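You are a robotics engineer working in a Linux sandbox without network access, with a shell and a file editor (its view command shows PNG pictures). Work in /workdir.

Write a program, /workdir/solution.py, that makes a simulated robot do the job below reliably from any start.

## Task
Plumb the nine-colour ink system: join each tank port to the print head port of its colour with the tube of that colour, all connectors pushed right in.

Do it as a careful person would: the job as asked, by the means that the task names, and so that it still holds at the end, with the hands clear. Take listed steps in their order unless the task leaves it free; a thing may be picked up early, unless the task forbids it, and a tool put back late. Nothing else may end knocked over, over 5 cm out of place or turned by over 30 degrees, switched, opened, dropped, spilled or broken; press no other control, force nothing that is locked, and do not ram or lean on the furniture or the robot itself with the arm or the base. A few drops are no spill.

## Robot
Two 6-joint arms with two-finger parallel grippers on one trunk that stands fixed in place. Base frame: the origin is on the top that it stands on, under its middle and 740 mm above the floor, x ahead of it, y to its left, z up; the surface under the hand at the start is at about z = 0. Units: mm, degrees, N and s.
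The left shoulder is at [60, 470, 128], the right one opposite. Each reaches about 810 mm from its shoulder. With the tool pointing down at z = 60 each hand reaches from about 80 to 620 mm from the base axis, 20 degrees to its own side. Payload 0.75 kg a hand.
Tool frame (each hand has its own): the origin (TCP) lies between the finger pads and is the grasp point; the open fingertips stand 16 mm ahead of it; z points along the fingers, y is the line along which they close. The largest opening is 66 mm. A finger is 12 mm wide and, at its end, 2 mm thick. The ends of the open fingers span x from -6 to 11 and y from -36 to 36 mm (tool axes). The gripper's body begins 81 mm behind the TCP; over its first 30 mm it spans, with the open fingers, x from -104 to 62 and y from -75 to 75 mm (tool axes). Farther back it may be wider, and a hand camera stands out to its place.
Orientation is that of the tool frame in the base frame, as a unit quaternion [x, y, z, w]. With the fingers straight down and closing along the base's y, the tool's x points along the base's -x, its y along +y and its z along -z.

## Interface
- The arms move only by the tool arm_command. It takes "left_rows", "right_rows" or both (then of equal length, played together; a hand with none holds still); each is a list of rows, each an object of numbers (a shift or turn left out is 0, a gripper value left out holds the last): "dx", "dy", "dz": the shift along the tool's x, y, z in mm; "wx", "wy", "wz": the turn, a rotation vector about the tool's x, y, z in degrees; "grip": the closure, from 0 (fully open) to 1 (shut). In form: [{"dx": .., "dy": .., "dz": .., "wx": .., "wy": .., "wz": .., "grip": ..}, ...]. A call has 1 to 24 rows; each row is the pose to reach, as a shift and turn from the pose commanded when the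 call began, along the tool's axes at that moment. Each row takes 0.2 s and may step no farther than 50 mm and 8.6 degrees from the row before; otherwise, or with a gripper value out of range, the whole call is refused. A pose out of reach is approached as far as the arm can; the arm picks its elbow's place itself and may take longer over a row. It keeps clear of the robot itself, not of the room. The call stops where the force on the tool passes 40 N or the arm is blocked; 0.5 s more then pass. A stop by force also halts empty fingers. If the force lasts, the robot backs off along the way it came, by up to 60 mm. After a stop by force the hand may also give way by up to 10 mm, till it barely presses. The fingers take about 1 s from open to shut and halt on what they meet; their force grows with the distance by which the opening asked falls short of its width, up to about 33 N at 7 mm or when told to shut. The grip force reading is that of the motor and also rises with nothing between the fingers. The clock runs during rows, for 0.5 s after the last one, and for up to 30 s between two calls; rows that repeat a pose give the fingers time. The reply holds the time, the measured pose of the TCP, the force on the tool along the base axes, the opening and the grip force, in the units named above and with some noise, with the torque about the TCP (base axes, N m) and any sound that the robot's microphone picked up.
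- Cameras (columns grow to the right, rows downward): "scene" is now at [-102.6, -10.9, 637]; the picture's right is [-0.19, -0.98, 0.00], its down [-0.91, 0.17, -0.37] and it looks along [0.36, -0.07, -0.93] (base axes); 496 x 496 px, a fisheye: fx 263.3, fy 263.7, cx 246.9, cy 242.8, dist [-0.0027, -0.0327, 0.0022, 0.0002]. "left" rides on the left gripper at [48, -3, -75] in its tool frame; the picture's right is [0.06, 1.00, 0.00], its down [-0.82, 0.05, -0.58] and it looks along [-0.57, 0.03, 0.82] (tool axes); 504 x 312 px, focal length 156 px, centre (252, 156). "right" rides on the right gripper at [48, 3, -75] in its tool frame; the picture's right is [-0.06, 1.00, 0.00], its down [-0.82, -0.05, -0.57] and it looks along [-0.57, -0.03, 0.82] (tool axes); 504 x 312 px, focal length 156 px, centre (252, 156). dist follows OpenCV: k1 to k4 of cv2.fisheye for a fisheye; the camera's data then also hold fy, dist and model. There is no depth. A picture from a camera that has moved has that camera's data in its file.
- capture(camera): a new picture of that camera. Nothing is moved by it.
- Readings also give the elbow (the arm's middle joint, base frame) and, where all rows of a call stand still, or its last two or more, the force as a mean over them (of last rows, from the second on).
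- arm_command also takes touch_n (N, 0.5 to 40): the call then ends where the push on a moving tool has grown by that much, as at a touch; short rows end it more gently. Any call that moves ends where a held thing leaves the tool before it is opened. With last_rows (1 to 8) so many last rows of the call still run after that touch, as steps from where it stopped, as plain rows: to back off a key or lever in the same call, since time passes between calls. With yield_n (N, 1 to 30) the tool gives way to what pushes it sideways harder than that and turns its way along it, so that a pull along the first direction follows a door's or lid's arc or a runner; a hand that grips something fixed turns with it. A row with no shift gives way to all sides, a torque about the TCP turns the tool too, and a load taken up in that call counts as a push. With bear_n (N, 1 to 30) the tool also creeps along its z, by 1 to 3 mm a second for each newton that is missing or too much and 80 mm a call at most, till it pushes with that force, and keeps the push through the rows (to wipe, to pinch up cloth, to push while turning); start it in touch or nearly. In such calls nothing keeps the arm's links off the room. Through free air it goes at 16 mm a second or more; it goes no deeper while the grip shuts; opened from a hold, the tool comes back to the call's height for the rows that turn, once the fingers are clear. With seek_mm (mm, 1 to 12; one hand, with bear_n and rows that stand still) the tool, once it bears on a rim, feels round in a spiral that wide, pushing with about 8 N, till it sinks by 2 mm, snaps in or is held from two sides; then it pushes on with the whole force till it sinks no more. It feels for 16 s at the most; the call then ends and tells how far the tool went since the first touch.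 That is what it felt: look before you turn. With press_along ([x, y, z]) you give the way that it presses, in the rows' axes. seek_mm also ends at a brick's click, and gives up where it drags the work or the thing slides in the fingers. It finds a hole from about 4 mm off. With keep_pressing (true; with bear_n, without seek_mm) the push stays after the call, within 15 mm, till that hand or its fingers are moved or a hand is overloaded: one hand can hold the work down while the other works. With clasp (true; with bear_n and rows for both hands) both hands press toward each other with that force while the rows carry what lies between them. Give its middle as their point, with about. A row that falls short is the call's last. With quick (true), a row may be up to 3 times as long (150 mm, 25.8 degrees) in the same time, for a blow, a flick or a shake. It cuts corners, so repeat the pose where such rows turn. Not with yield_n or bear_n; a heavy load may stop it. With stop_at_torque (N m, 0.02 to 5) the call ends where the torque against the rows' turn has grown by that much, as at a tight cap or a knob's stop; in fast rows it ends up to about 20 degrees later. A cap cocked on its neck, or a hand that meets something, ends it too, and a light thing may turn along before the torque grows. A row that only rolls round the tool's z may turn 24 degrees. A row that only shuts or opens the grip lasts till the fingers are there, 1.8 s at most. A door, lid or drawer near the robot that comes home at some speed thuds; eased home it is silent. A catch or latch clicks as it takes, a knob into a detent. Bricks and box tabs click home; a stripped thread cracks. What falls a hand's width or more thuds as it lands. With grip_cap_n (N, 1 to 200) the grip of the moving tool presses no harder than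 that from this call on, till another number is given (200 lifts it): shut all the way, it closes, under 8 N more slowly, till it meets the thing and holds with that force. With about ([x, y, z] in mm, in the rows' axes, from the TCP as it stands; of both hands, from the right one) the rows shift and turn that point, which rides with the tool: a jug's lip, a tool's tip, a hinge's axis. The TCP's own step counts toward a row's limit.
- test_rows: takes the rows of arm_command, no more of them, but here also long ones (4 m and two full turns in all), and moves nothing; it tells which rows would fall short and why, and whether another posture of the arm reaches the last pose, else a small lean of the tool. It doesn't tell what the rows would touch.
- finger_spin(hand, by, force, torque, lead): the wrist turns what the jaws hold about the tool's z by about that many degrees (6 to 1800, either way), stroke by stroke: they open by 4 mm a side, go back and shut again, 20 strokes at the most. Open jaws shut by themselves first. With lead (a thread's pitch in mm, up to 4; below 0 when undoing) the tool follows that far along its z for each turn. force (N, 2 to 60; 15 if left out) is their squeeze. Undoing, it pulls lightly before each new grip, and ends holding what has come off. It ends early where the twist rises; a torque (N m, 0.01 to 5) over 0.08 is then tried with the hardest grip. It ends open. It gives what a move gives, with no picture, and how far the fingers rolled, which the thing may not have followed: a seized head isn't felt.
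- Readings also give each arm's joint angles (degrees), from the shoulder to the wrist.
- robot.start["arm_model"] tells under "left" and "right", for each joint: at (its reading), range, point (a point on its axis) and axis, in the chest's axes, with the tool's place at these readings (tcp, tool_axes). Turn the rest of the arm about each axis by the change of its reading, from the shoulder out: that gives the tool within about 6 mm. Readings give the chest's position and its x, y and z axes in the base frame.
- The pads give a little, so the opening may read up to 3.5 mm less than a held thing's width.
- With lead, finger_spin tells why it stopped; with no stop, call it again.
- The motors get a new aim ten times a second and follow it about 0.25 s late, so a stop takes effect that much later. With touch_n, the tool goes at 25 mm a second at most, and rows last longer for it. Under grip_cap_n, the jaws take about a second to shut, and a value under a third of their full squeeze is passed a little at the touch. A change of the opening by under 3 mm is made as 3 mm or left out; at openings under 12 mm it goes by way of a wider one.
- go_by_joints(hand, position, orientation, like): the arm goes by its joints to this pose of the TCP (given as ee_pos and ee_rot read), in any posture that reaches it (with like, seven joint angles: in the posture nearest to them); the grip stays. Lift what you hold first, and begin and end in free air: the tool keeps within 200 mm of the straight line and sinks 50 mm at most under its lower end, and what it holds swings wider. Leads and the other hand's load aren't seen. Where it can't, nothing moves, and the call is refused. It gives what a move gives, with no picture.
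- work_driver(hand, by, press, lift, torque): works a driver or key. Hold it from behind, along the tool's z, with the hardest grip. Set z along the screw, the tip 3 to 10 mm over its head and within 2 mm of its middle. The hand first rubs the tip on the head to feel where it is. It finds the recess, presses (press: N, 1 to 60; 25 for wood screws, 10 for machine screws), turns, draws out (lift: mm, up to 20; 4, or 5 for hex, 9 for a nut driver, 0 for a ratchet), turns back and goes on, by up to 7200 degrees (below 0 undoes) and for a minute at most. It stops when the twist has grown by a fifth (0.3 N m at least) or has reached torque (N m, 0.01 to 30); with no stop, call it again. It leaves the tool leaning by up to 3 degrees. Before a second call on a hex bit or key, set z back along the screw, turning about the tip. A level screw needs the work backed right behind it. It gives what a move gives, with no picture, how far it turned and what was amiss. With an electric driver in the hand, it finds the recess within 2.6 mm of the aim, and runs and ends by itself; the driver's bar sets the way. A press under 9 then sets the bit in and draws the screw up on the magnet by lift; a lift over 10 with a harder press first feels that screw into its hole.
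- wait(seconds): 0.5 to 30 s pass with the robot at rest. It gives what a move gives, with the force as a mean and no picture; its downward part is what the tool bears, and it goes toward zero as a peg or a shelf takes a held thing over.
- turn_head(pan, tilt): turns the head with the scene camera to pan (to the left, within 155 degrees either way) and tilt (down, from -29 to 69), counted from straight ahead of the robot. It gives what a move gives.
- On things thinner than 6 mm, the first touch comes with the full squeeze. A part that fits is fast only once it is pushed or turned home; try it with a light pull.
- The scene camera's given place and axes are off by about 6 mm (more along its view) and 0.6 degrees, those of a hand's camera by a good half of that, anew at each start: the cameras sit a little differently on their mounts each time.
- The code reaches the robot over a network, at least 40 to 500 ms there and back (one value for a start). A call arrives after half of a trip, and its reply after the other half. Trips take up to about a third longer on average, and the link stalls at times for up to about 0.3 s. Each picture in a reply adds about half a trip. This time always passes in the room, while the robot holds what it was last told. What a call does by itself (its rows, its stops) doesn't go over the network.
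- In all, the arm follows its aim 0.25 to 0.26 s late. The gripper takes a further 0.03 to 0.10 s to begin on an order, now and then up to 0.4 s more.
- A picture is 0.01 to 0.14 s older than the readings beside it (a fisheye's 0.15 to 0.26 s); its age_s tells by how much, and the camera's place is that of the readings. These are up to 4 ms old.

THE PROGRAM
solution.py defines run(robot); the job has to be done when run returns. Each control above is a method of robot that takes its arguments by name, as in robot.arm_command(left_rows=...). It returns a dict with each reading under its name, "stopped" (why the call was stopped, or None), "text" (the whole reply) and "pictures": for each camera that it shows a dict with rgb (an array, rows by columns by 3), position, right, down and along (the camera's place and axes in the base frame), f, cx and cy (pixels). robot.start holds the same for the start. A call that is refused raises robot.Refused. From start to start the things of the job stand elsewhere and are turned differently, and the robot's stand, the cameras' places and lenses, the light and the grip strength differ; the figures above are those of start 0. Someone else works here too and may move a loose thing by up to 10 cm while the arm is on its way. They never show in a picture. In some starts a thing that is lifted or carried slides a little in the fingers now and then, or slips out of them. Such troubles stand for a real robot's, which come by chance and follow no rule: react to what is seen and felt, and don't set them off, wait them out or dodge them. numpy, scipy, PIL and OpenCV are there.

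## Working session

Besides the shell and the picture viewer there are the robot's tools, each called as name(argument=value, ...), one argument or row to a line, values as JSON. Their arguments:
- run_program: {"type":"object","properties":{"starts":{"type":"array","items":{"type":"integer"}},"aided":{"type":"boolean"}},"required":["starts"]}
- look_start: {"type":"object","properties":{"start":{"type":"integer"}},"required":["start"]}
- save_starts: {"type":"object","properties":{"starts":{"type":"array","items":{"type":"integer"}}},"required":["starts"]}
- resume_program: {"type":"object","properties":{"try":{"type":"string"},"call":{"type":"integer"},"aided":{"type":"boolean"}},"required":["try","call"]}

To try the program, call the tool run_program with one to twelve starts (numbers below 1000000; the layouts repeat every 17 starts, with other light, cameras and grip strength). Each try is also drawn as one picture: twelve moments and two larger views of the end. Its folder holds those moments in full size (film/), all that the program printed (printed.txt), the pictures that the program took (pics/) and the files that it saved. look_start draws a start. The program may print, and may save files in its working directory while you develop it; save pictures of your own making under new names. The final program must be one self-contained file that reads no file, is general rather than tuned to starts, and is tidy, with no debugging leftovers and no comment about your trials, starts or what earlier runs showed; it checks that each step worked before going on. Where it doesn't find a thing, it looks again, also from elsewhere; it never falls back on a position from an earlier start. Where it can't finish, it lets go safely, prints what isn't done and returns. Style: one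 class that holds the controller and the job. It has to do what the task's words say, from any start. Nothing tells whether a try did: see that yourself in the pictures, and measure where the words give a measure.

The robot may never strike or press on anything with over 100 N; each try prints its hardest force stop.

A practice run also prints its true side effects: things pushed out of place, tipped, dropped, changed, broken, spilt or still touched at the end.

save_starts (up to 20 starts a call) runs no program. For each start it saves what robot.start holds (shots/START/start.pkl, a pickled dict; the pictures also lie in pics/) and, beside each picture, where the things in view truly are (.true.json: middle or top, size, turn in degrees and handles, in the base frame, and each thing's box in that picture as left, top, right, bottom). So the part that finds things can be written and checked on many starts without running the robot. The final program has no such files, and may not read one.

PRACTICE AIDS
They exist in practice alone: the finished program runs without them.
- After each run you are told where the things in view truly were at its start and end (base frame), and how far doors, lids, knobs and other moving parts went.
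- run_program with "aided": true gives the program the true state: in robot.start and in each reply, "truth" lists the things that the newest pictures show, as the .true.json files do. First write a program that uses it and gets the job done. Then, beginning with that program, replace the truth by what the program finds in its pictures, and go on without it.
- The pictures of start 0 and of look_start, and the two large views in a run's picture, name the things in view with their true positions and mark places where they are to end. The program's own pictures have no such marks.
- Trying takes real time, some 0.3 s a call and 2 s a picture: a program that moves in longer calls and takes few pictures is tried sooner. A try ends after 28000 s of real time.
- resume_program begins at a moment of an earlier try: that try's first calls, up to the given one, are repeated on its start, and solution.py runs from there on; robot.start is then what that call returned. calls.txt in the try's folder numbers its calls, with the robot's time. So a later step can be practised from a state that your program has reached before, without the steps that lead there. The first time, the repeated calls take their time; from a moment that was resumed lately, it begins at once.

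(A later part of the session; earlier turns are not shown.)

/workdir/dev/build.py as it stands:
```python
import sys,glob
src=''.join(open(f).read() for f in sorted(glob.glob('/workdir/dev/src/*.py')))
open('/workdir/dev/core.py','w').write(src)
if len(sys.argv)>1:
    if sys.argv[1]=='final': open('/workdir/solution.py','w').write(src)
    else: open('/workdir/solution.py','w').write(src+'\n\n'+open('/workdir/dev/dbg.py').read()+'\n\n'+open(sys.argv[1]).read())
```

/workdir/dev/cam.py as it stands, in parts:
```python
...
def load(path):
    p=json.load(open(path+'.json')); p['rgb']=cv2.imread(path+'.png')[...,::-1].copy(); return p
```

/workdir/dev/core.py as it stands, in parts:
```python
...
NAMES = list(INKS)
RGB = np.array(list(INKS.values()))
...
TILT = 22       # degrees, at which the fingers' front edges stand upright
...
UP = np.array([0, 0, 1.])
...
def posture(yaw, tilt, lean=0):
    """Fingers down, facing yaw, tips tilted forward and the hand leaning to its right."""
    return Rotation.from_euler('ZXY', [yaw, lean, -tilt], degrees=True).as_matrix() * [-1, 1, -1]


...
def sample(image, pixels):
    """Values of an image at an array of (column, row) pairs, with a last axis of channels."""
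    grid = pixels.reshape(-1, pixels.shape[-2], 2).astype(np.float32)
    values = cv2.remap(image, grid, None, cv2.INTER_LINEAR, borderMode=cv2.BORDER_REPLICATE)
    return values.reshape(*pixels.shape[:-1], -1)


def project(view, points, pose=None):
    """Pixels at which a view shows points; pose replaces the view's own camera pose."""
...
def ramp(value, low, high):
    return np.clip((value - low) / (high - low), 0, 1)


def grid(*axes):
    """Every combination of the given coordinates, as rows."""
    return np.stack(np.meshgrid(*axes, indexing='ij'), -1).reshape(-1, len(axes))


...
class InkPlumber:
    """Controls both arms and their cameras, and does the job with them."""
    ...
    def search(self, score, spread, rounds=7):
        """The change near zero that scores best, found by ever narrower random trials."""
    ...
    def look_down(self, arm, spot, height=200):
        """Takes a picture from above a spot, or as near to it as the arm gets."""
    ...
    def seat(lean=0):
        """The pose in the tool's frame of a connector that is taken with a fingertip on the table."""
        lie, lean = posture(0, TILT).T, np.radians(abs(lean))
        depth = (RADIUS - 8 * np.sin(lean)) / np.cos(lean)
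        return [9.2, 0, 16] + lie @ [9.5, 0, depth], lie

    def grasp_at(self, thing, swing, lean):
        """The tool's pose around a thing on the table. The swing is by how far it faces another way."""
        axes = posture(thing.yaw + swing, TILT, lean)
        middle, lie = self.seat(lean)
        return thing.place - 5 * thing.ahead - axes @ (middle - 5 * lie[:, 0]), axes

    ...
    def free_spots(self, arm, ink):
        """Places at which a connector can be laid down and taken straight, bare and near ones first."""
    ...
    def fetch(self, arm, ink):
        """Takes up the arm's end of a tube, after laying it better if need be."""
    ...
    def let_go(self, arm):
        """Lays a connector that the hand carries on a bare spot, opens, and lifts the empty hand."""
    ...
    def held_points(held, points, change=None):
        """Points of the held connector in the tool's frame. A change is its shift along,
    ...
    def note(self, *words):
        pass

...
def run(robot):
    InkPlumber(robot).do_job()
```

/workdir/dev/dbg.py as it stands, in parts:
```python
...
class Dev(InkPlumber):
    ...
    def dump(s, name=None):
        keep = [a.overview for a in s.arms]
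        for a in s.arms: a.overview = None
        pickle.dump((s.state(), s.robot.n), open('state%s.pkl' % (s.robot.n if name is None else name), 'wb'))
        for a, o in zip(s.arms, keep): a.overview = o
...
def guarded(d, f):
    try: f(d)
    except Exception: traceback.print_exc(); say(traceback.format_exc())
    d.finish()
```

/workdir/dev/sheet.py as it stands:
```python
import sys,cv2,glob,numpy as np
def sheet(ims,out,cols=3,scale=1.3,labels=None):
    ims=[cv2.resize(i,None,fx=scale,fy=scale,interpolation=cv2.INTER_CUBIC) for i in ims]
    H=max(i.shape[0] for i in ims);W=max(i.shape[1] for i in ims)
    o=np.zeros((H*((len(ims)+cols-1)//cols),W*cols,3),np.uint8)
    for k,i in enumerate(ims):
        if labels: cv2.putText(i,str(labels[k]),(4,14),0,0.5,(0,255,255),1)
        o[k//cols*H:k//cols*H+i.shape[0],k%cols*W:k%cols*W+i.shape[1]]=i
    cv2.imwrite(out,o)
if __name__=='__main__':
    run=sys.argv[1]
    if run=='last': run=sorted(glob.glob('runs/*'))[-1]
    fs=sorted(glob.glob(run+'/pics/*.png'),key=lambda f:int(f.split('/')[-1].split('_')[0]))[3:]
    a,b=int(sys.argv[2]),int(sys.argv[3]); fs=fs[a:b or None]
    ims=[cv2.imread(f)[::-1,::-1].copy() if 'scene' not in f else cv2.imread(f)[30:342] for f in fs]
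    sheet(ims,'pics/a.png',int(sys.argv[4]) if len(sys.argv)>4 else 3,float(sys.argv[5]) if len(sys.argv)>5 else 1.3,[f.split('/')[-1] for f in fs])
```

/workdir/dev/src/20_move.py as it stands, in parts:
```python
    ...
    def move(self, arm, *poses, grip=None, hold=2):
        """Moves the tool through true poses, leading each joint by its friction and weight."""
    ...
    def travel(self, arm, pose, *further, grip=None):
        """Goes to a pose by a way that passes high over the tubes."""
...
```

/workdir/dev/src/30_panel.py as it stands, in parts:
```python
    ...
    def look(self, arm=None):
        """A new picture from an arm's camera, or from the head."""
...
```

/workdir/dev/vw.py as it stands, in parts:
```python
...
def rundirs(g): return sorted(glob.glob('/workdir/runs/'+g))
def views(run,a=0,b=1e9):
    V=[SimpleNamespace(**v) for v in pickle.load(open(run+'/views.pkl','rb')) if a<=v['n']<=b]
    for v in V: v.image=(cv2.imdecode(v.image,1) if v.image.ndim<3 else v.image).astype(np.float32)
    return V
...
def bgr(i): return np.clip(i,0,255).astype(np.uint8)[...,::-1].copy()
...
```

View /workdir/pics/a.png

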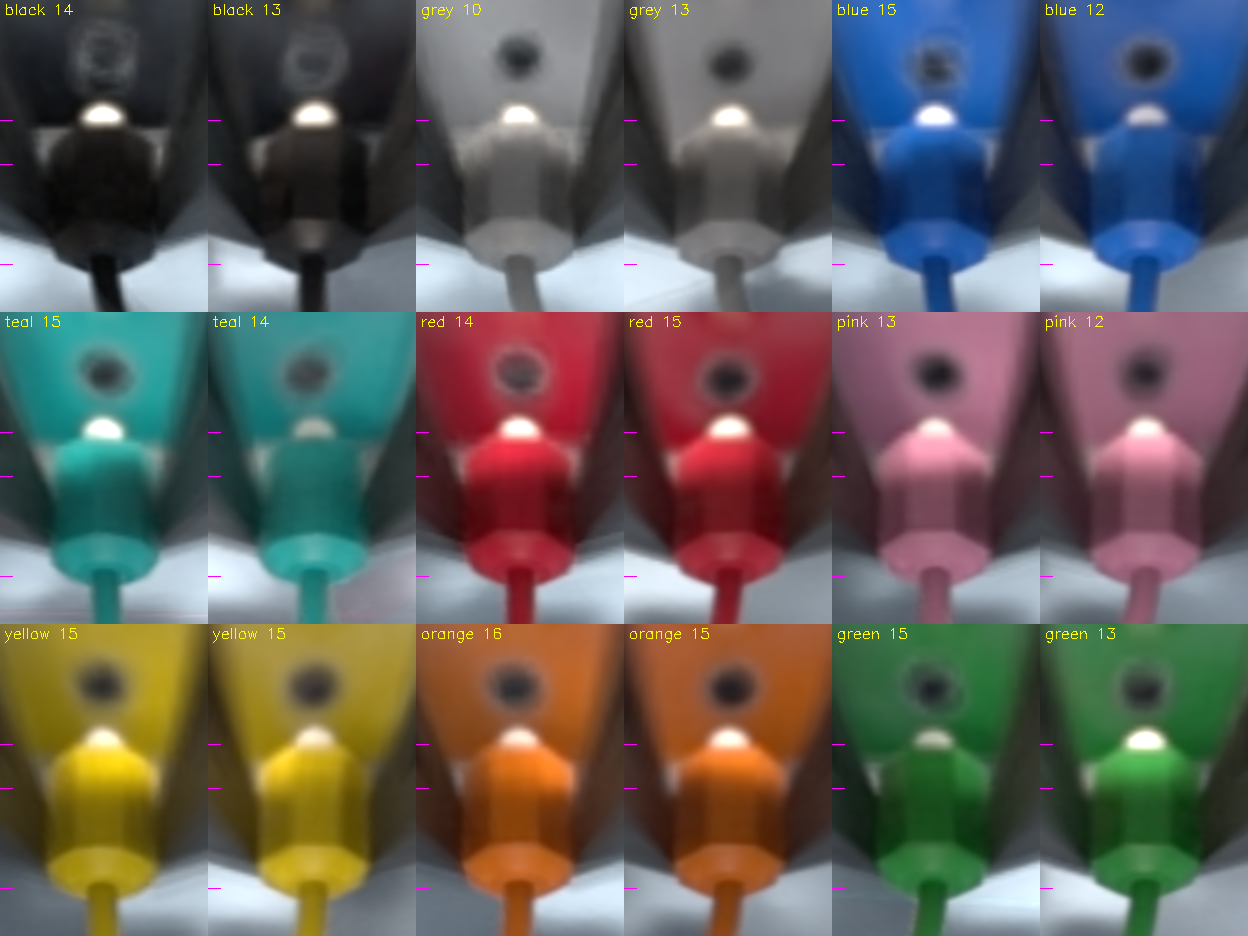

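```bash
cd /workdir/dev && cat > t40.py <<'E'
from vw import *
D=[SimpleNamespace(**x) for x in pickle.load(open('held.pkl','rb'))]
def crop(v,S=2.2,change=None):
    im=v.image[22:122,28:92].astype(np.float32); im=255*(im/np.percentile(im,99.8)).clip(0,1)**.7
    im=cv2.resize(bgr(im),None,fx=S,fy=S,interpolation=cv2.INTER_CUBIC)
    if change is not None:
        an=np.radians([-60,-30,0,60,90,120,180,210,240]); c=np.c_[0*an,np.cos(an),np.sin(an)]
        for P,col in ((c*6.3-[14.3,0,0],(0,255,255)),(c[3:6]*6.2+[9.3,0,0],(0,255,0)),([[18.4,0,2.5]],(255,0,255))):
            for p in project(v,InkPlumber.held_points(v.held,P,change),v.cam): cv2.circle(im,tuple(np.rint(((p-[28,22]+.5)*S-.5)*4).astype(int)),3,col,-1,cv2.LINE_AA,2)
    return im[::-1,::-1].copy()
if __name__=='__main__':
    S=[i for i,v in enumerate(D) if (np.abs(v.held.change)>[6,2,2,5,4]).any()]
    print(len(S)); a=int(sys.argv[1]); S=S[a:a+45]
    sheet([crop(D[i],2.2,D[i].held.change) for i in S],'/workdir/pics/a.png',9,1,['%d %s %s'%(i,D[i].run.split('start')[1],D[i].res[0]) for i in S])
E
python3 t40.py 0
```

```text
115
```

View /workdir/pics/a.png

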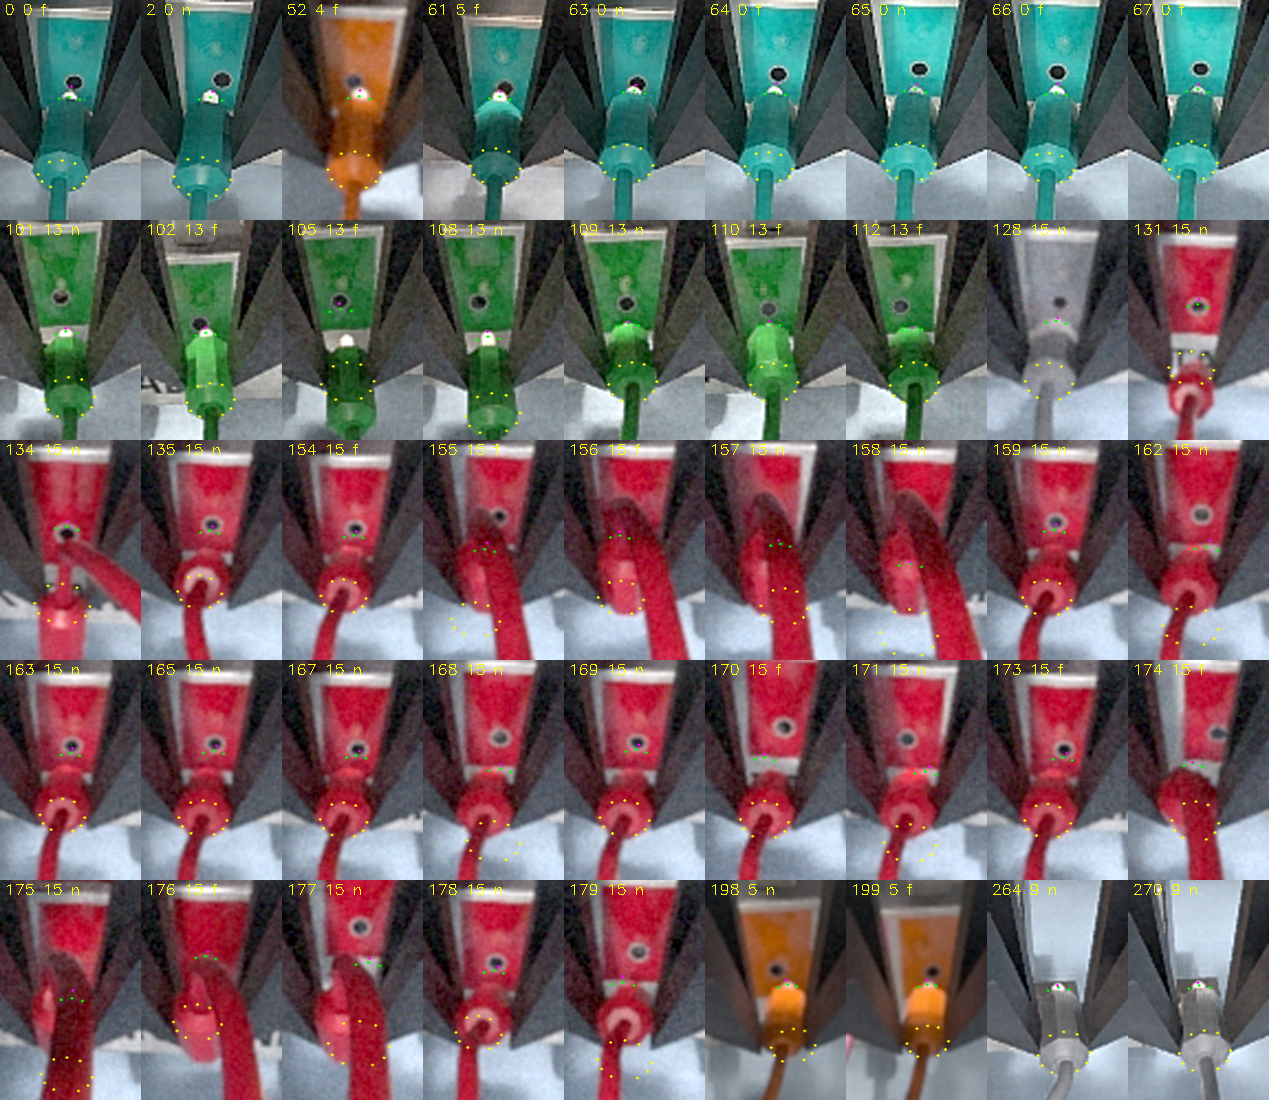

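```bash
cd /workdir/dev && python3 t40.py 45 && cp ../pics/a.png ../pics/b.png && python3 t40.py 90 && python3 s.py '024_*' | cut -c1-500
```

```text
115
115
   pre 22 row [(4.9, '123456780'), (5.45, '012345678'), (5.07, '801234567')]
   pre 47 row [(4.7, '032648571'), (5.17, '103264857'), (4.77, '710326485')]
   pre 60 plan 2.16 0.23
## 024_start0 done 18 clean 18 snap depth 
   pre 22 row [(4.31, '123456780'), (4.73, '012345678'), (4.41, '801234567')]
   pre 47 row [(4.56, '032648571'), (4.99, '103264857'), (4.62, '710326485')]
   pre 81 plan 1.92 0.13
## 024_start7 done 18 clean 17 snap depth 
562 L yellow @569(1.35 211 365 98) st(1.0 8) d8:4.7 t4.7/5.0 h(0.2 -0. -1.5) tap1.8 p11:1.8 h(0.1 0. -1.2) felt1.6 h(0.5 -0. -2.1) tap1.1 p11:6.7 SNAP19:11.3
   pre 22 row [(4.78, '123456780'), (5.25, '012345678'), (4.87, '801234567')]
   pre 47 row [(4.44, '032648571'), (4.84, '103264857'), (4.53, '710326485')]
   pre 87 plan 1.85 0.18
## 024_start9 done 18 clean 16 snap depth 
87 L teal @93(1.41 451 388 86) g[0,-18] <99 stopped in row 1 (left hand): the force on the tool passed its limit a> t0.2 h(16.2 1.3 -0.4) felt8.5 !121 its connector sits badly in the fingers! look(-0.27 357 545 8) @132(1.41 453 384 88) g[0,-18] t0.5/0.4 h(-0.2 0. -0.1) tap1.6 p11:5.6 SNAP19:11.
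262 L grey 266:covered 277:shift 210 [330.5 127.3 92.1] [0, 0] 1.7 [400. 420.] 279:tube [332.5 127.3 104.1] 0.70 t3.0 w2.9 @291(1.42 391 422 69) st(1.0 -8) d-8:0.2 t0.2/0.3 h(-0.8 -0. 0.4) tap1.2 p11:5.4 SNAP19:10.9
   pre 22 row [(4.4, '123456780'), (4.9, '012345678'), (4.64, '801234567')]
   pre 35 sight failed
   pre 51 row [(4.08, '032648571'), (4.44, '103264857'), (4.17, '710326485')]
   pre 98 plan 1.76 0.13
## 024_start15 done 18 clean 16 snap depth 
314 L grey @320(1.32 453 418 114) g[-24,-24] t3.2/3.5 w12.9 h(5.4 1.5 0.8) felt-0.9 h(1.8 4. 0.2) !343 its connector sits badly in the fingers! @352(1.45 400 452 75) t2.9 h(2.1 0.5 1.2) tap2.2 p11:6.9 SNAP19:12.7
458 R yellow @464(1.39 245 -276 -85) t2.3 h(2.1 0.1 -0.9) tap1.5 p11:1.4 h(2. 0.2 -0.7) felt1.2 h(2.6 0.1 -1.8) tap1.8 p11:5.3 SNAP19:11.6
```

View /workdir/pics/b.png

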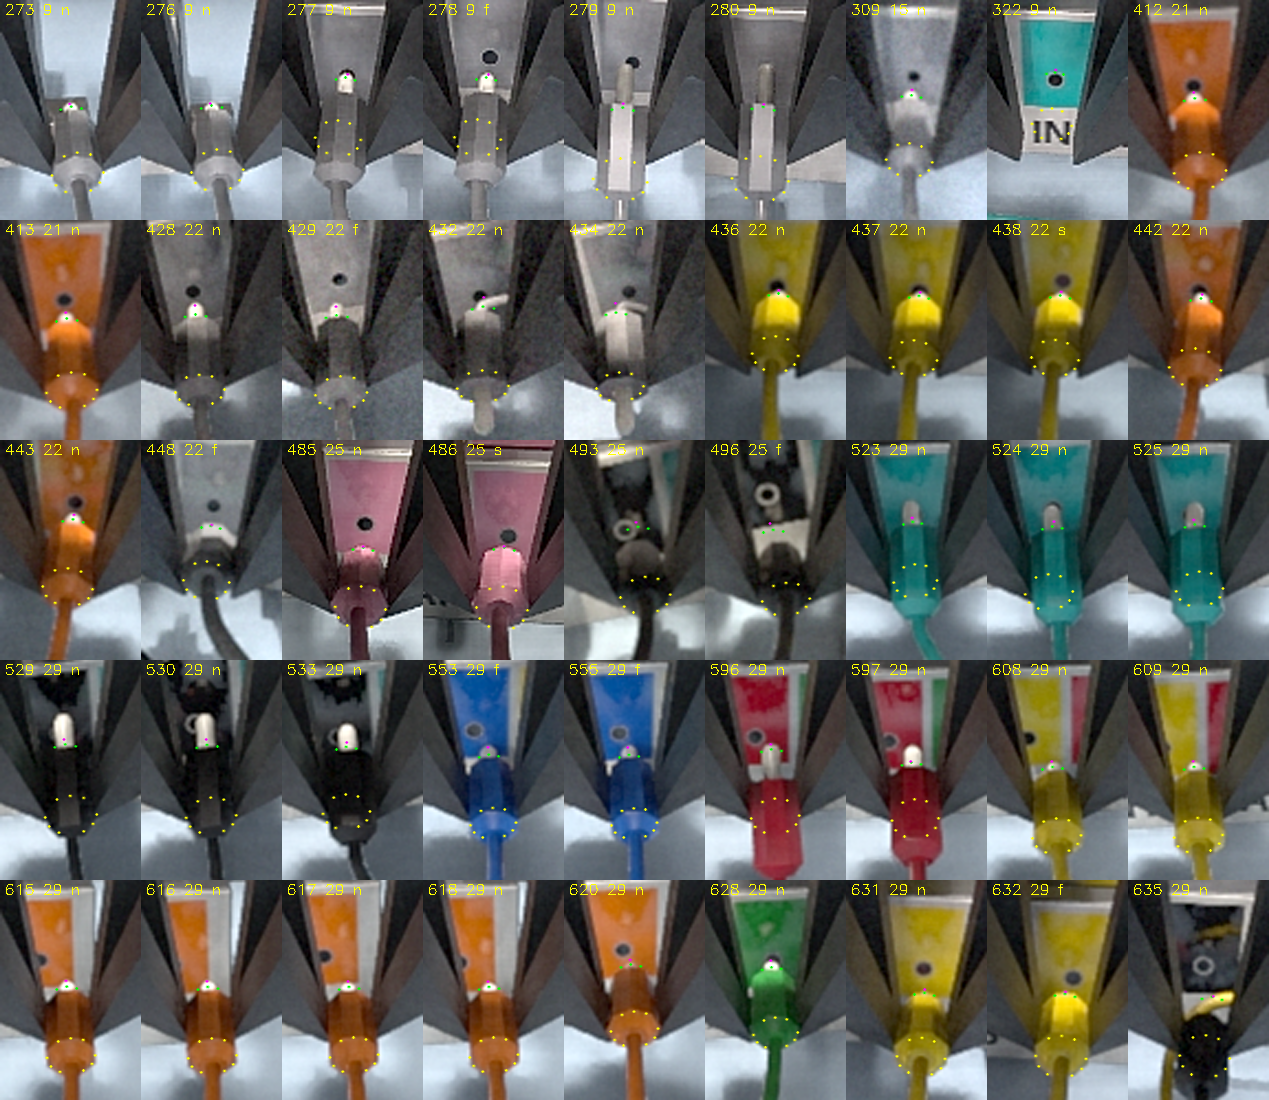

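View /workdir/pics/a.png

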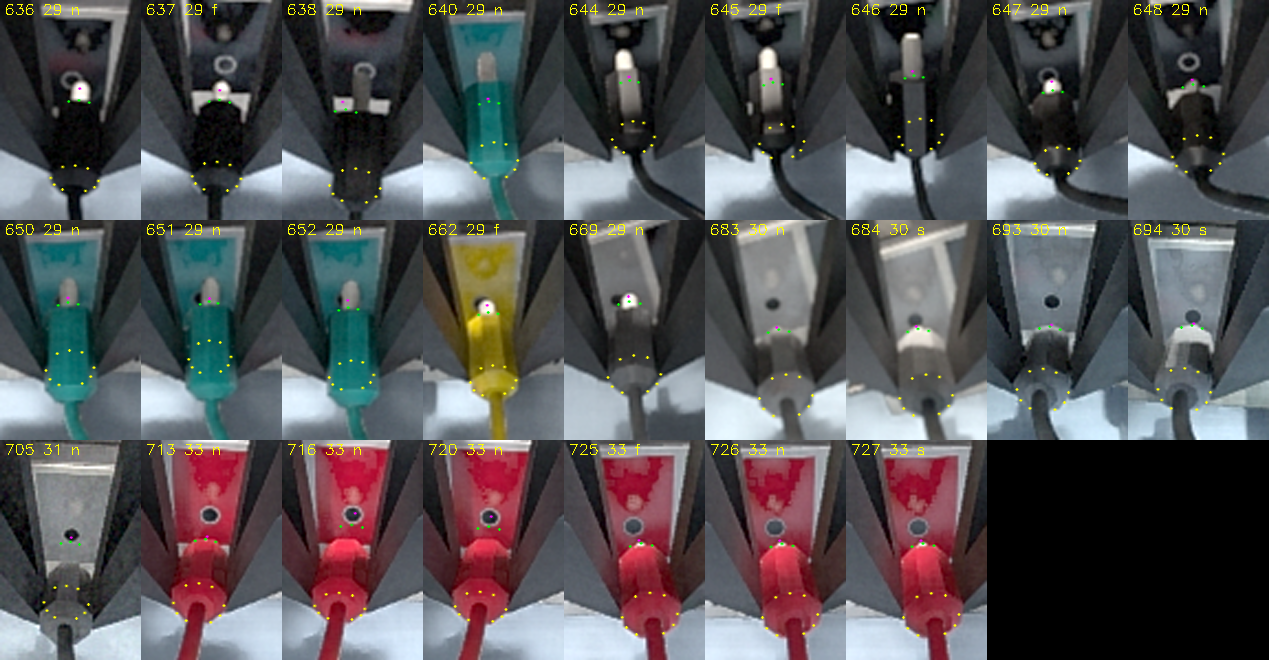

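```bash
cd /workdir/dev && cat > t41.py <<'E'
from vw import *
from t40 import D,crop
from multiprocessing import Pool
class P(InkPlumber):
    def __init__(s): s.random=np.random.default_rng(0)
    def measure(self, view, held, camera, show=False):
        logs = np.log(cv2.GaussianBlur(view.image, (0, 0), .6) + 6)
        lacking = np.log(1.1 / RGB[held.ink])
        white = logs @ (lacking / lacking.sum()).astype(np.float32)
        angles = np.radians(np.r_[np.linspace(-60, -10, 5), np.linspace(190, 240, 5)])
        rim = np.c_[0 * angles, np.cos(angles), np.sin(angles)]
        def evidence(changes):
            pixels = lambda points: project(view, self.held_points(held, points, changes), camera)
            step = lambda outer, inner: np.linalg.norm(sample(logs, outer) - sample(logs, inner), axis=-1)
            outline = pixels(rim * 6.25 - [14.3, 0, 0])
            outward = outline - pixels([[-12, 0, 0]])
            outward *= 1.8 / np.linalg.norm(outward, axis=-1, keepdims=True)
            rear = np.sqrt(step(outline + outward, outline - outward)).mean(1)
            brow = pixels([[9.3, -4.2, 4.2], [9.3, -2, 6], [9.3, 0, 6], [9.3, 2, 6], [9.3, 4.2, 4.2]])
            front = np.sqrt(step(brow + [0, 1.3], brow - [0, 1.3])).mean(1)
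            root, tip = brow[:, 2:3], pixels([[18, 0, 2.5]])
            shown = (tip - root)[:, 0, 1]
            axis = root + (tip - root) * np.array([[.25], [.5], [.75]])
            level = lambda spots: sample(white, spots)[..., 0].mean(1)
            pin = (level(axis + [-1.3, 0]) + level(axis) + level(axis + [1.3, 0])) / 3
            around = [level(axis + [-5.5, 0]), level(axis + [5.5, 0]), level(root + [[-1.5, -1.7], [1.5, -1.7]]), level(tip + [[-1.5, 1.7], [1.5, 1.7]])]
            blob = np.sqrt(np.maximum(pin - np.array(around), 0)).mean(0) * ramp(shown, 0, 2.5)
            top = sample(logs, pixels(grid(np.arange(-13, 8.1, 1.5), [0], [6])))
            rough = np.minimum(np.linalg.norm(np.diff(top, axis=1), axis=-1), 1).sum(1)
            return rear, front, blob, rough, shown
        def score(changes):
            rear, front, blob, rough, shown = evidence(changes)
            lift = 6 * np.abs(np.sin(np.radians(changes[:, 3])))
            odd = (changes - np.outer(lift, [0, 0, 1, 0, 0])) / (np.array([2.5, .5, .5, 2.5, 1.5]) + np.outer(lift, [0, 0, 1, 0, 0]))
            return W[0] * np.log(rear) + W[1] * np.log(front + .1) + W[2] * np.log(blob + W[4]) - W[3] * rough - 2 * np.log1p(odd ** 2 / 3).sum(1)
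        trials = grid(np.arange(-12, 13.), [-1, 0, 1], [0, 2, 5], np.arange(-36, 52, 3.), [0])
        merit = score(trials); fits = []
        for _ in range(4):
            start = trials[merit.argmax()]
            merit[(np.abs(trials - start) < [4, 9, 9, 8, 1]).all(1)] = -np.inf
            fits.append(start + self.search(lambda t: score(start + t), [1.5, .7, 1, 2.5, 2], 7))
        fits = np.array(fits); s = score(fits); best = fits[s.argmax()]
        if show:
            for f, x, e in zip(fits, s, np.array(evidence(fits)).T): print(f, '%.1f' % x, np.round(e, 2).tolist())
        return best, np.array(evidence(best[None]))[:, 0]
W=[30,10,15,3,.3]
def one(i,show=False):
    v=SimpleNamespace(**vars(D[i])); v.image=v.image.astype(np.float32)
    return P().measure(v,v.held,v.cam,show)
if __name__=='__main__':
    import time; t=time.time()
    with Pool(2) as p: R=p.map(one,range(len(D)),16)
    print('time',time.time()-t); pickle.dump(R,open('held_new.pkl','wb'))
    tip=lambda v,c: (InkPlumber.held_points(v.held,[[18,0,0]],c)[0])@v.held.seat[1]
    N=[i for i,v in enumerate(D) if v.res=='snap']
    d=np.array([np.r_[tip(D[i],R[i][0])-tip(D[i],D[i].held.change),(R[i][0]-D[i].held.change)[3]] for i in N])
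    np.set_printoptions(precision=2); print(np.percentile(d,[1,5,25,50,75,95,99],0))
    print('odd normal',[(i,np.round(x,1).tolist()) for i,x in zip(N,d) if (np.abs(x-np.median(d,0))>[1.5,.7,1,5]).any()])
    S=[i for i,v in enumerate(D) if (np.abs(v.held.change)>[6,2,2,5,4]).any() or np.abs(R[i][0]-v.held.change)[3]>5]
    print(len(S))
    for k in range(3): sheet([crop(D[i],2.0,R[i][0]) for i in S[k*50:k*50+50]] or [crop(D[0])],'/workdir/pics/%s.png'%'abc'[k],10,1,['%d %+d u%.0f'%(i,R[i][0][3],R[i][0][2]) for i in S[k*50:k*50+50]] or [''])
E
OMP_NUM_THREADS=1 python3 t41.py
```

```text
time 57.04631018638611
[[-0.99 -0.84 -2.4  -2.56]
 [-0.47 -0.55 -1.71 -1.95]
 [-0.19 -0.11 -1.   -1.22]
 [-0.02  0.07 -0.7  -0.7 ]
 [ 0.13  0.26 -0.43 -0.03]
 [ 0.83  0.56  0.07  1.24]
 [ 2.51  0.93  0.5   3.38]]
odd normal [(294, [-0.1, -0.7, -0.5, -0.9]), (302, [-0.2, -0.8, -0.7, -0.8]), (304, [-0.1, -0.1, -2.0, -2.3]), (305, [-0.2, -0.8, -0.8, -0.7]), (338, [2.2, -0.1, -2.4, 0.3]), (341, [0.9, 0.1, -2.5, -1.6]), (359, [-0.0, 1.0, -1.0, -1.4]), (360, [-0.0, 0.8, -0.7, -0.7]), (363, [-0.4, -0.7, -1.1, -1.8]), (378, [0.0, 0.8, -0.2, 0.5]), (380, [-0.5, -0.7, -0.9, -1.2]), (385, [-0.4, -0.8, -0.5, -0.7]), (390, [0.6, -1.2, -0.7, 0.6]), (395, [0.1, 0.1, 0.5, 1.4]), (402, [-0.8, -0.1, 0.5, 1.2]), (403, [-0.1, -0.8, -0.5, -0.6]), (438, [-2.7, 0.6, 1.2, 3.4]), (439, [1.4, 0.5, -1.8, 0.0]), (459, [0.4, 0.9, -1.5, -1.7]), (466, [0.9, 0.0, -1.9, -1.0]), (476, [0.0, 1.0, -0.8, -1.1]), (479, [0.6, -0.1, -1.7, -1.3]), (480, [0.0, -0.3, 0.7, 1.9]), (484, [1.5, 0.0, -1.9, 0.0]), (486, [2.5, 0.1, -0.4, 5.0]), (491, [2.0, -0.0, -2.3, 0.7]), (497, [3.4, -1.0, -2.5, 3.4]), (504, [-0.0, -0.7, -0.4, -0.3]), (626, [-0.1, -0.2, 0.5, 1.4]), (679, [0.3, 0.5, -1.8, -1.5]), (680, [2.6, 0.1, -2.4, 2.2]), (684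, [1.1, -0.6, 0.3, 3.2]), (710, [0.0, -0.1, -1.8, -2.8]), (727, [2.8, 0.1, -2.0, 2.9]), (734, [0.7, 0.0, -1.7, -1.5]), (739, [-0.1, 1.0, -0.7, -0.7])]
126
```

View /workdir/pics/a.png

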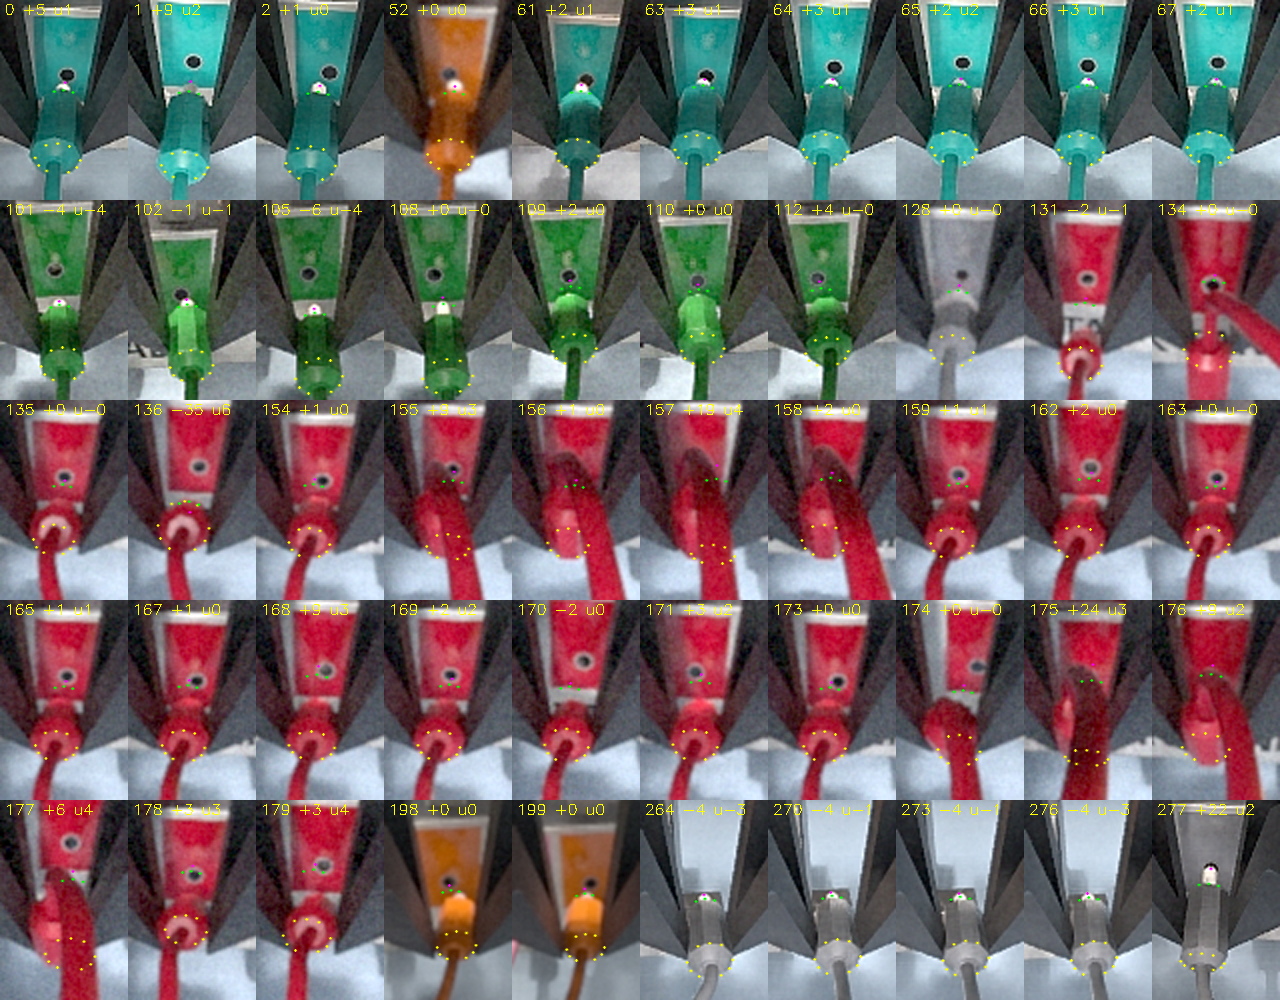

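View /workdir/pics/b.png

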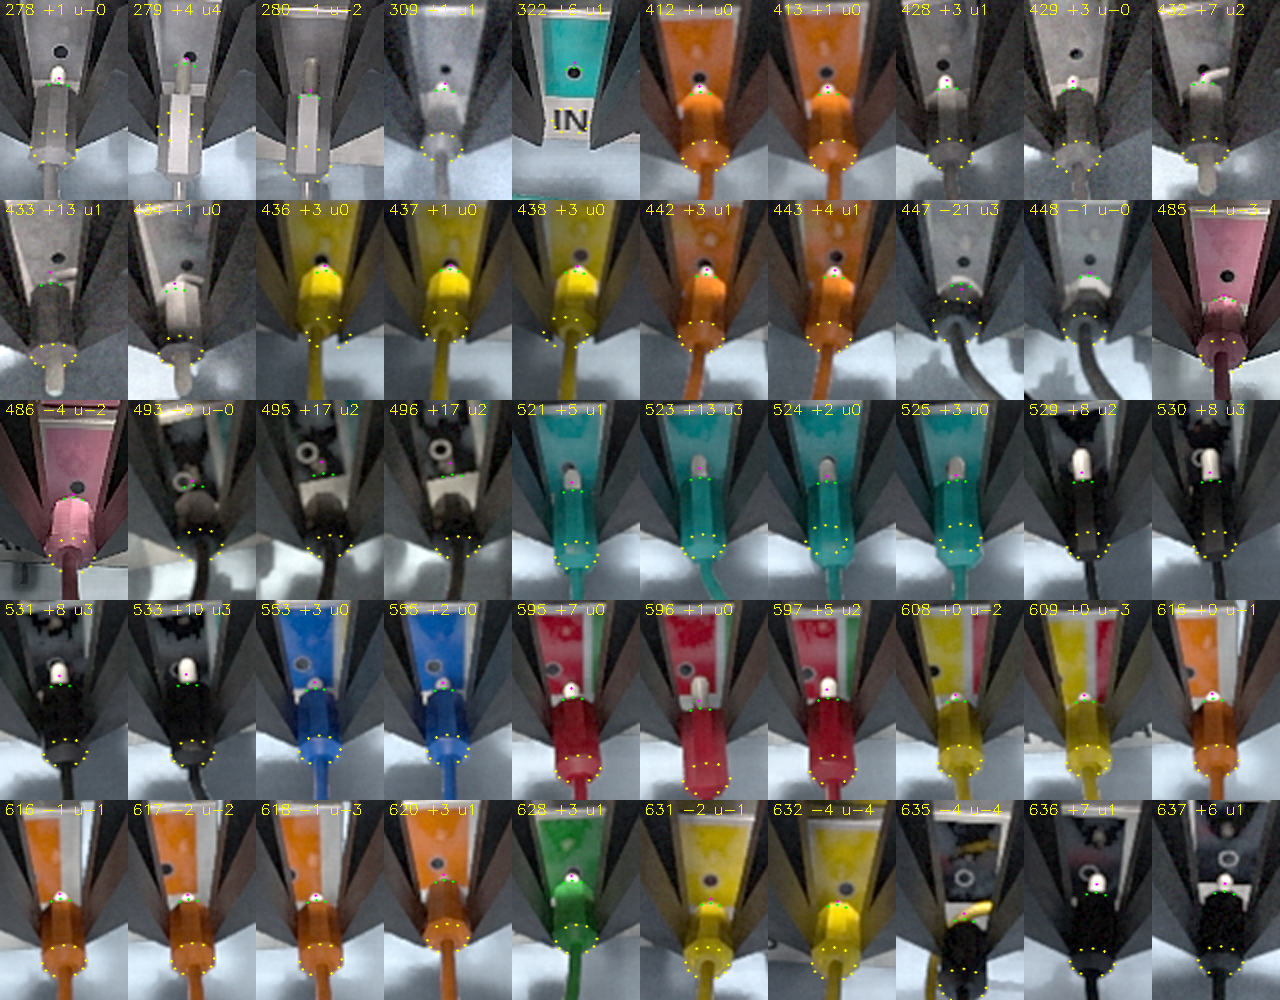

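```bash
cd /workdir/dev && python3 s.py 023_start15 | cut -c1-330 | head -20; ls ../runs/023_start15 ../runs/025_start33 | tr '\n' ' '; cat e10.py; python3 s.py 025_start33 full | cut -c1-200 | grep -n red
```

```text
   pre 27 sight failed
## 023_start15 done 17 clean 15 snap depth 
122 L grey look(0.18 539 502 77) 130:shift 66 [450.9 313.7 54.5] [0, -15] 0.7 [380. 380.] 132:tube [450.5 314. 51.5] 0.73 t2.4 w3.1 @144(1.41 389 379 59) st(1.0 -8) d-8:3.0 t3.0/3.2 h(0.6 -0.1 -1.5) tap2.3 p11:6.4 h(1. 0.1 -5.5) felt1.4 h(1.2 -0.1 -2.2) tap1.7 p11:5.6 SNAP19:10.9
219 L red @223(1.42 435 410 85) g[0,-6] d0:4.8 t4.8/6.8 w13.4 <229 heard: thud | stopped in row 5 (left hand): the held thing left the to> !229 its connector slipped out of the fingers! look(0.57 431 397 79) @239(1.45 434 408 77) g[0,-12] d0:5.7 t5.7/7.1 w12.9 h(6.8 3.2 2.2) felt8.9 h(4.5 0.2 -0.2) tap-0.5 p11:7.8 <275 stopped i
363 L green @367(1.22 369 377 81) st(1.0 8) d8:5.5 t5.5/6.3 h(-2.1 0.3 1.7) tap0.7 p11:3.5 h(-2.1 0.3 1.1) felt-0.6 h(-2.6 0.4 2.3) tap0.6 p11:4.3 SNAP27:10.8
729 L red @733(1.06 434 396 59) g[0,-12] t2.6/3.0 h(5.9 0.7 2.) felt7.8 h(1.7 -0. -0.8) nohole tap-4. p11:-3.9 h(-2.4 0.1 0.5) felt-6.4 h(6.4 0. -1.6) tap2.5 p11:7.2 p27:15.2 h(-2.3 0. -0.1) nohole tap1.3 p11:12.9 <805 stopped in row 3 (left hand): the force on the tool passed its limit a> p27:14.2 h(5.7 0.1 -1.6) nohole tap2. p
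941 L red @945(0.98 433 393 28) g[0,-12] t2.3/2.5 h(0.7 4.3 0.8) felt3.5 h(-0.9 0. -0.9) tap-1.5 p11:-1.2 h(5.3 0.1 -0.9) felt4.9 h(-0.7 0. -4.) !997 its connector has slid back in the fingers! @1004(1.18 434 390 26) g[0,-12] t2.1/2.1 h(-0.9 5.8 0.8) felt4.9 h(5.3 -0. -4.8) tap3.1 p11:4. h(-2.3 -0.1 -2.9) felt-2.9 h(-4. -0.1 -1.
../runs/023_start15: calls.txt film film.png notes.txt pics printed.txt rec.pkl solution.py state.pkl state122.pkl state194.pkl state219.pkl state339.pkl state363.pkl state416.pkl state443.pkl state45.pkl state468.pkl state493.pkl state520.pkl state544.pkl state588.pkl state614.pkl state674.pkl state70.pkl state702.pkl state729.pkl state941.pkl state96.pkl views.pkl  ../runs/025_start33: calls.txt film film.png notes.txt pics printed.txt rec.pkl solution.py state.pkl state225.pkl state252.pkl state278.pkl state305.pkl state388.pkl state415.pkl state441.pkl state469.pkl state496.pkl state524.pkl state551.pkl state579.pkl state608.pkl state638.pkl state664.pkl state692.pkl state721.pkl state807.pkl state86.pkl views.pkl def job(d):
    a=d.left; d.anchor(a,(np.array([280,430,200.]),posture(0,0))); a.neutral=a.q
    def test(poses):
        place,axes=a.aim
        rows=[dict(zip(('dx','dy','dz','wx','wy','wz'),np.r_[axes.T@(p[0]-place),np.degrees(turn_of(axes.T@p[1]))].tolist())) for p in poses]
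        return d.robot.r.test_rows(left_rows=rows)
    for x in (260,200):
        pose=d.grasp_at(SimpleNamespace(place=np.array([x,470,6.5]),yaw=90),0,0,22)
        r=test([raised(pose,90),raised(pose,-6)]); say('REPLY',{k:v for k,v in r.items() if k!='pictures'})
    for yaw in (90,120):
      for x in (230,210,190,170,150,130):
        out=[]
        for y in (360,400,440,480,520):
            res=None
            for lean in (0,6,12,18,24,30,36,42):
                pose=d.grasp_at(SimpleNamespace(place=np.array([x,y,6.5]),yaw=yaw),0,lean,22)
                if not d.reaches(a,pose): res='%s'%res+'r' if res else 'r'; continue
                t=test([raised(pose,-6)])['text']
                if 'short' not in t or 'no row' in t.lower(): res=(res or '')+str(lean); break
            out.append(res)
        say(yaw,x,out)
def run(robot): guarded(Dev(robot), job)
5:86 L red @92(1.46 460 505 88) g[0,-24] t0.5/1.3 <99 stopped in row 15 (left hand): the arm was blocked; the commanded pose> !99 the hand met something on its way! @110(1.41 394 454 76) t0.6 h(0.3 -0.1
8:278 L red @284(1.45 402 444 51) t0.6 h(0.1 -0. -0.2) tap1.8 p11:6.2 SNAP15:10.
9:305 R red 315:shift 58 [437.9 -5.1 -41.] [0, 15] -0.1 [360. -160.] 317:tube [437.2 -5.9 -41.] 0.72 t0.4 w2.0 @329(1.42 355 -168 -68) t0.3 h(-1.2 -0.4 -4.1) felt1.6 h(-0.9 -0.2 -5.8) tap0.6 p11:0.6 h(-
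```

```bash
cd /workdir/dev && cat > e11.py <<'E'
def job(d):
    a,ink=d.right,NAMES.index('teal'); d.stage='c'; d.ink=ink
    for x in d.arms: x.anchored=False
    def truth():
        for t in d.robot.truth or []:
            if 'teal' in t['name']: d.note('truth',{k:v for k,v in t.items() if k!='box'})
    a.overview=d.look_down(a,(320,100+330*a.side)); truth()
    for comp in (20,20,0):
        d.fetch(a,ink)
        spot=next(d.free_spots(a,ink))
        place,axes=d.grasp_at(spot,0,0)
        d.travel(a,(place+40*spot.ahead+60*UP,axes)); d.look(a)
        axes2=posture(spot.yaw,TILT-comp); m=d.seat()[0]
        place2=place+axes@m-axes2@m+UP*1.5
        d.move(a,(place2+40*spot.ahead+60*UP,axes2),(place2+3*UP,axes2)); d.look(a)
        a.held=None; a.known[ink]=spot; d.let_go(a); d.look(a); truth()
def run(robot): guarded(Dev(robot,'025_start29/state229.pkl'), job)
E
python3 build.py e11.py
```

```text
(no output)
```

resume_program(
  try="025_start29",
  call=229,
  aided=true,
)

```text
start 29: the program ran to its end; ended at 428 s after 54 calls; force stops 0; side effects: none; picture: runs/026_start29/film.png
truly, at the start (base frame, mm): yellow ink tube middle [188.0, 69.0, 3.0]; yellow tube connector middle [172.0, 361.0, 6.0], turned 6.0 degrees; yellow tube connector middle [230.0, -219.0, 6.0], turned 9.0 degrees; blue ink tube middle [226.0, 181.0, 3.0]; blue tube connector middle [273.0, 467.0, 6.0], turned -12.0 degrees; blue tube connector middle [155.0, -99.0, 6.0], turned -7.0 degrees; orange ink tube middle [261.0, 93.0, 3.0]; orange tube connector middle [256.0, 385.0, 11.0], turned 12.0 degrees; orange tube connector middle [265.0, -200.0, 6.0], turned 1.0 degrees; black ink tube middle [349.0, 24.0, 3.0]; black tube connector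 middle [308.0, 314.0, 7.0], turned 4.0 degrees; black tube connector middle [387.0, -267.0, 6.0], turned 8.0 degrees; pink ink tube middle [316.0, 112.0, 3.0]; pink tube connector middle [327.0, 404.0, 6.0], turned 2.0 degrees; pink tube connector middle [309.0, -180.0, 6.0], turned -2.0 degrees; green ink tube middle [411.0, 208.0, 5.0]
truly, at the end (base frame, mm): yellow ink tube middle [188.0, 69.0, 3.0]; yellow tube connector middle [172.0, 361.0, 6.0], turned 6.0 degrees; yellow tube connector middle [230.0, -219.0, 6.0], turned 9.0 degrees; blue ink tube middle [226.0, 181.0, 3.0]; blue tube connector middle [273.0, 467.0, 6.0], turned -12.0 degrees; blue tube connector middle [155.0, -99.0, 6.0], turned -7.0 degrees; orange ink tube middle [261.0, 93.0, 3.0]; orange tube connector middle [256.0, 385.0, 11.0], turned 12.0 degrees; orange tube connector middle [265.0, -200.0, 6.0], turned 1.0 degrees; black ink tube middle [341.0, 22.0, 4.0]; black tube connector middle [308.0, 312.0, 7.0], turned 4.0 degrees; black tube connector middle [388.0, -267.0, 6.0], turned 7.0 degrees; pink ink tube middle [316.0, 112.0, 3.0]; pink tube connector middle [327.0, 404.0, 6.0], turned 2.0 degrees; pink tube connector middle [309.0, -181.0, 6.0], turned -2.0 degrees; green ink tube middle [410.0, 211.0, 3.0]
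```

```bash
cd /workdir/dev && grep '^> ' ../runs/026_start29/notes.txt | cut -c1-250; cat > zv.py <<'E'
from vw import *
# zv.py run a b cols [by] : zoom between the fingers
ims=[];L=[]
for run in rundirs(sys.argv[1]):
  for v in views(run,int(sys.argv[2]),int(sys.argv[3])):
    if not v.arm or (len(sys.argv)>5 and v.by not in sys.argv[5].split(',')): continue
    im=v.image[95:215,212:292]; im=255*(im/np.percentile(im,99.8)).clip(0,1)**.7
    ims.append(cv2.resize(bgr(im),None,fx=2.2,fy=2.2,interpolation=cv2.INTER_CUBIC)[::-1,::-1].copy()); L.append('%s:%d'%(run.split('start')[1],v.n))
sheet(ims,'/workdir/pics/a.png',int(sys.argv[4]),1,L)
E
python3 zv.py 026_start29 0 9999 6 job,hover
```

```text
> 234 found 200 1.38 356 -179 -70
> 236 found 30 1.49 357 -187 -74
> 236 steps [ 0.  0.  1. -8.]
> 239 down 0 1.0
> 241 closed table 1.0 1.3 11.9 21.5
> 251 found 200 1.31 360 -139 -58
> 253 found 30 1.51 362 -146 -62
> 253 steps [ 0.8  0.   1.  -8. ]
> 256 down 0 3.6
> 258 closed table 3.6 4.8 11.9 21.7
> 268 found 200 1.35 362 -142 -61
> 270 found 30 1.46 363 -148 -63
> 270 steps [ 0.2  0.   1.  -8. ]
> 273 down 0 3.4
> 275 closed table 3.4 4.3 11.9 21.5
```

View /workdir/pics/a.png

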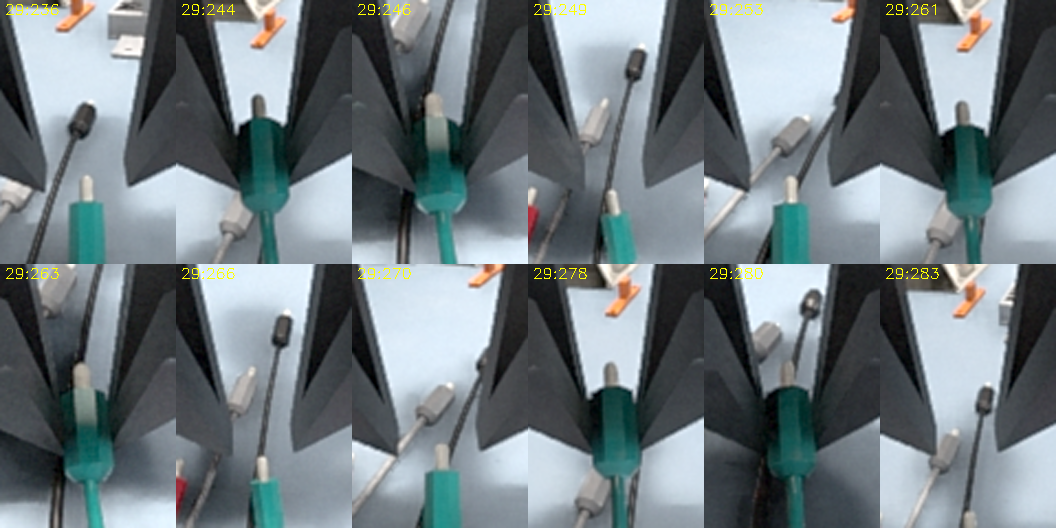

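```bash
cd /workdir/dev && python3 build.py && OMP_NUM_THREADS=1 python3 t36.py
```

```text
black down 105 true pct [0.69, 0.8, 0.98, 1.19, 1.31] false>.55 3 >.7 0 >.82 0 of 198 along [-0.8 -0.1  0.5]
   low  4_15:404=0.00 3__7:24=0.65 5_25:591=0.69 5_30:51=0.71 5_19:367=0.76 4_15:55=0.79 5_25:612=0.81 3_15:43=0.83
   false 5_33:49=0.62(309,-333,93) 5_25:28=0.62(97,609,-70) 5_20:49=0.55(303,-330,92)
black hover 49 true pct [0.44, 0.96, 1.17, 1.35, 1.46] false>.55 1 >.7 1 >.82 1 of 49 along [-0.2  1.5  4. ]
   low  5_29:445=0.00 5_25:588=0.46
   false 5_29:445=1.20(367,-303,-71)
grey down 230 true pct [0.0, 0.33, 0.57, 1.11, 1.28] false>.55 43 >.7 8 >.82 5 of 378 along [-1.9 -0.3  1. ]
   low  3_15:124=0.00 3__7:599=0.00 3__7:593=0.00 3__9:663=0.00 3__9:41=0.00 3__7:589=0.00 5_22:1168=0.00 5_19:440=0.00 5_22:663=0.00 5_31:822=0.00 5_22:518=0.30 5_31:1077=0.31
   false 5_19:1324=1.05(406,286,-111) 5_19:495=0.94(395,295,79) 3__0:43=0.86(306,-160,-91) 3__7:593=0.82(382,-339,117) 5_19:501=0.82(394,296,79) 3__9:663=0.80(253,-43,53) 4__0:51=0.77(306,-160,-90) 5_19:440=0.72(392,306,-106) 5_22:663=0.67(255,-265,105) 3__7:22=0.66(380,597,-121)
grey hover 119 true pct [-0.25, -0.0, 0.0, 0.51, 1.24] false>.55 4 >.7 2 >.82 1 of 123 along [-1.1  1.5  4.8]
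   low  5_22:631=-0.42 5_22:544=-0.41 5_22:635=-0.35 5_22:602=-0.07 5_22:523=-0.05 5_22:330=-0.05 3__7:262=0.00 3__9:1092=0.00 5_22:583=-0.00 5_22:439=0.00 5_31:852=-0.00 5_30:523=-0.00
   false 3__9:1092=1.49(384,264,91) 3__7:262=0.74(372,-54,-94) 5_31:525=0.59(362,423,93) 5_22:439=0.57(316,-258,-134)
```

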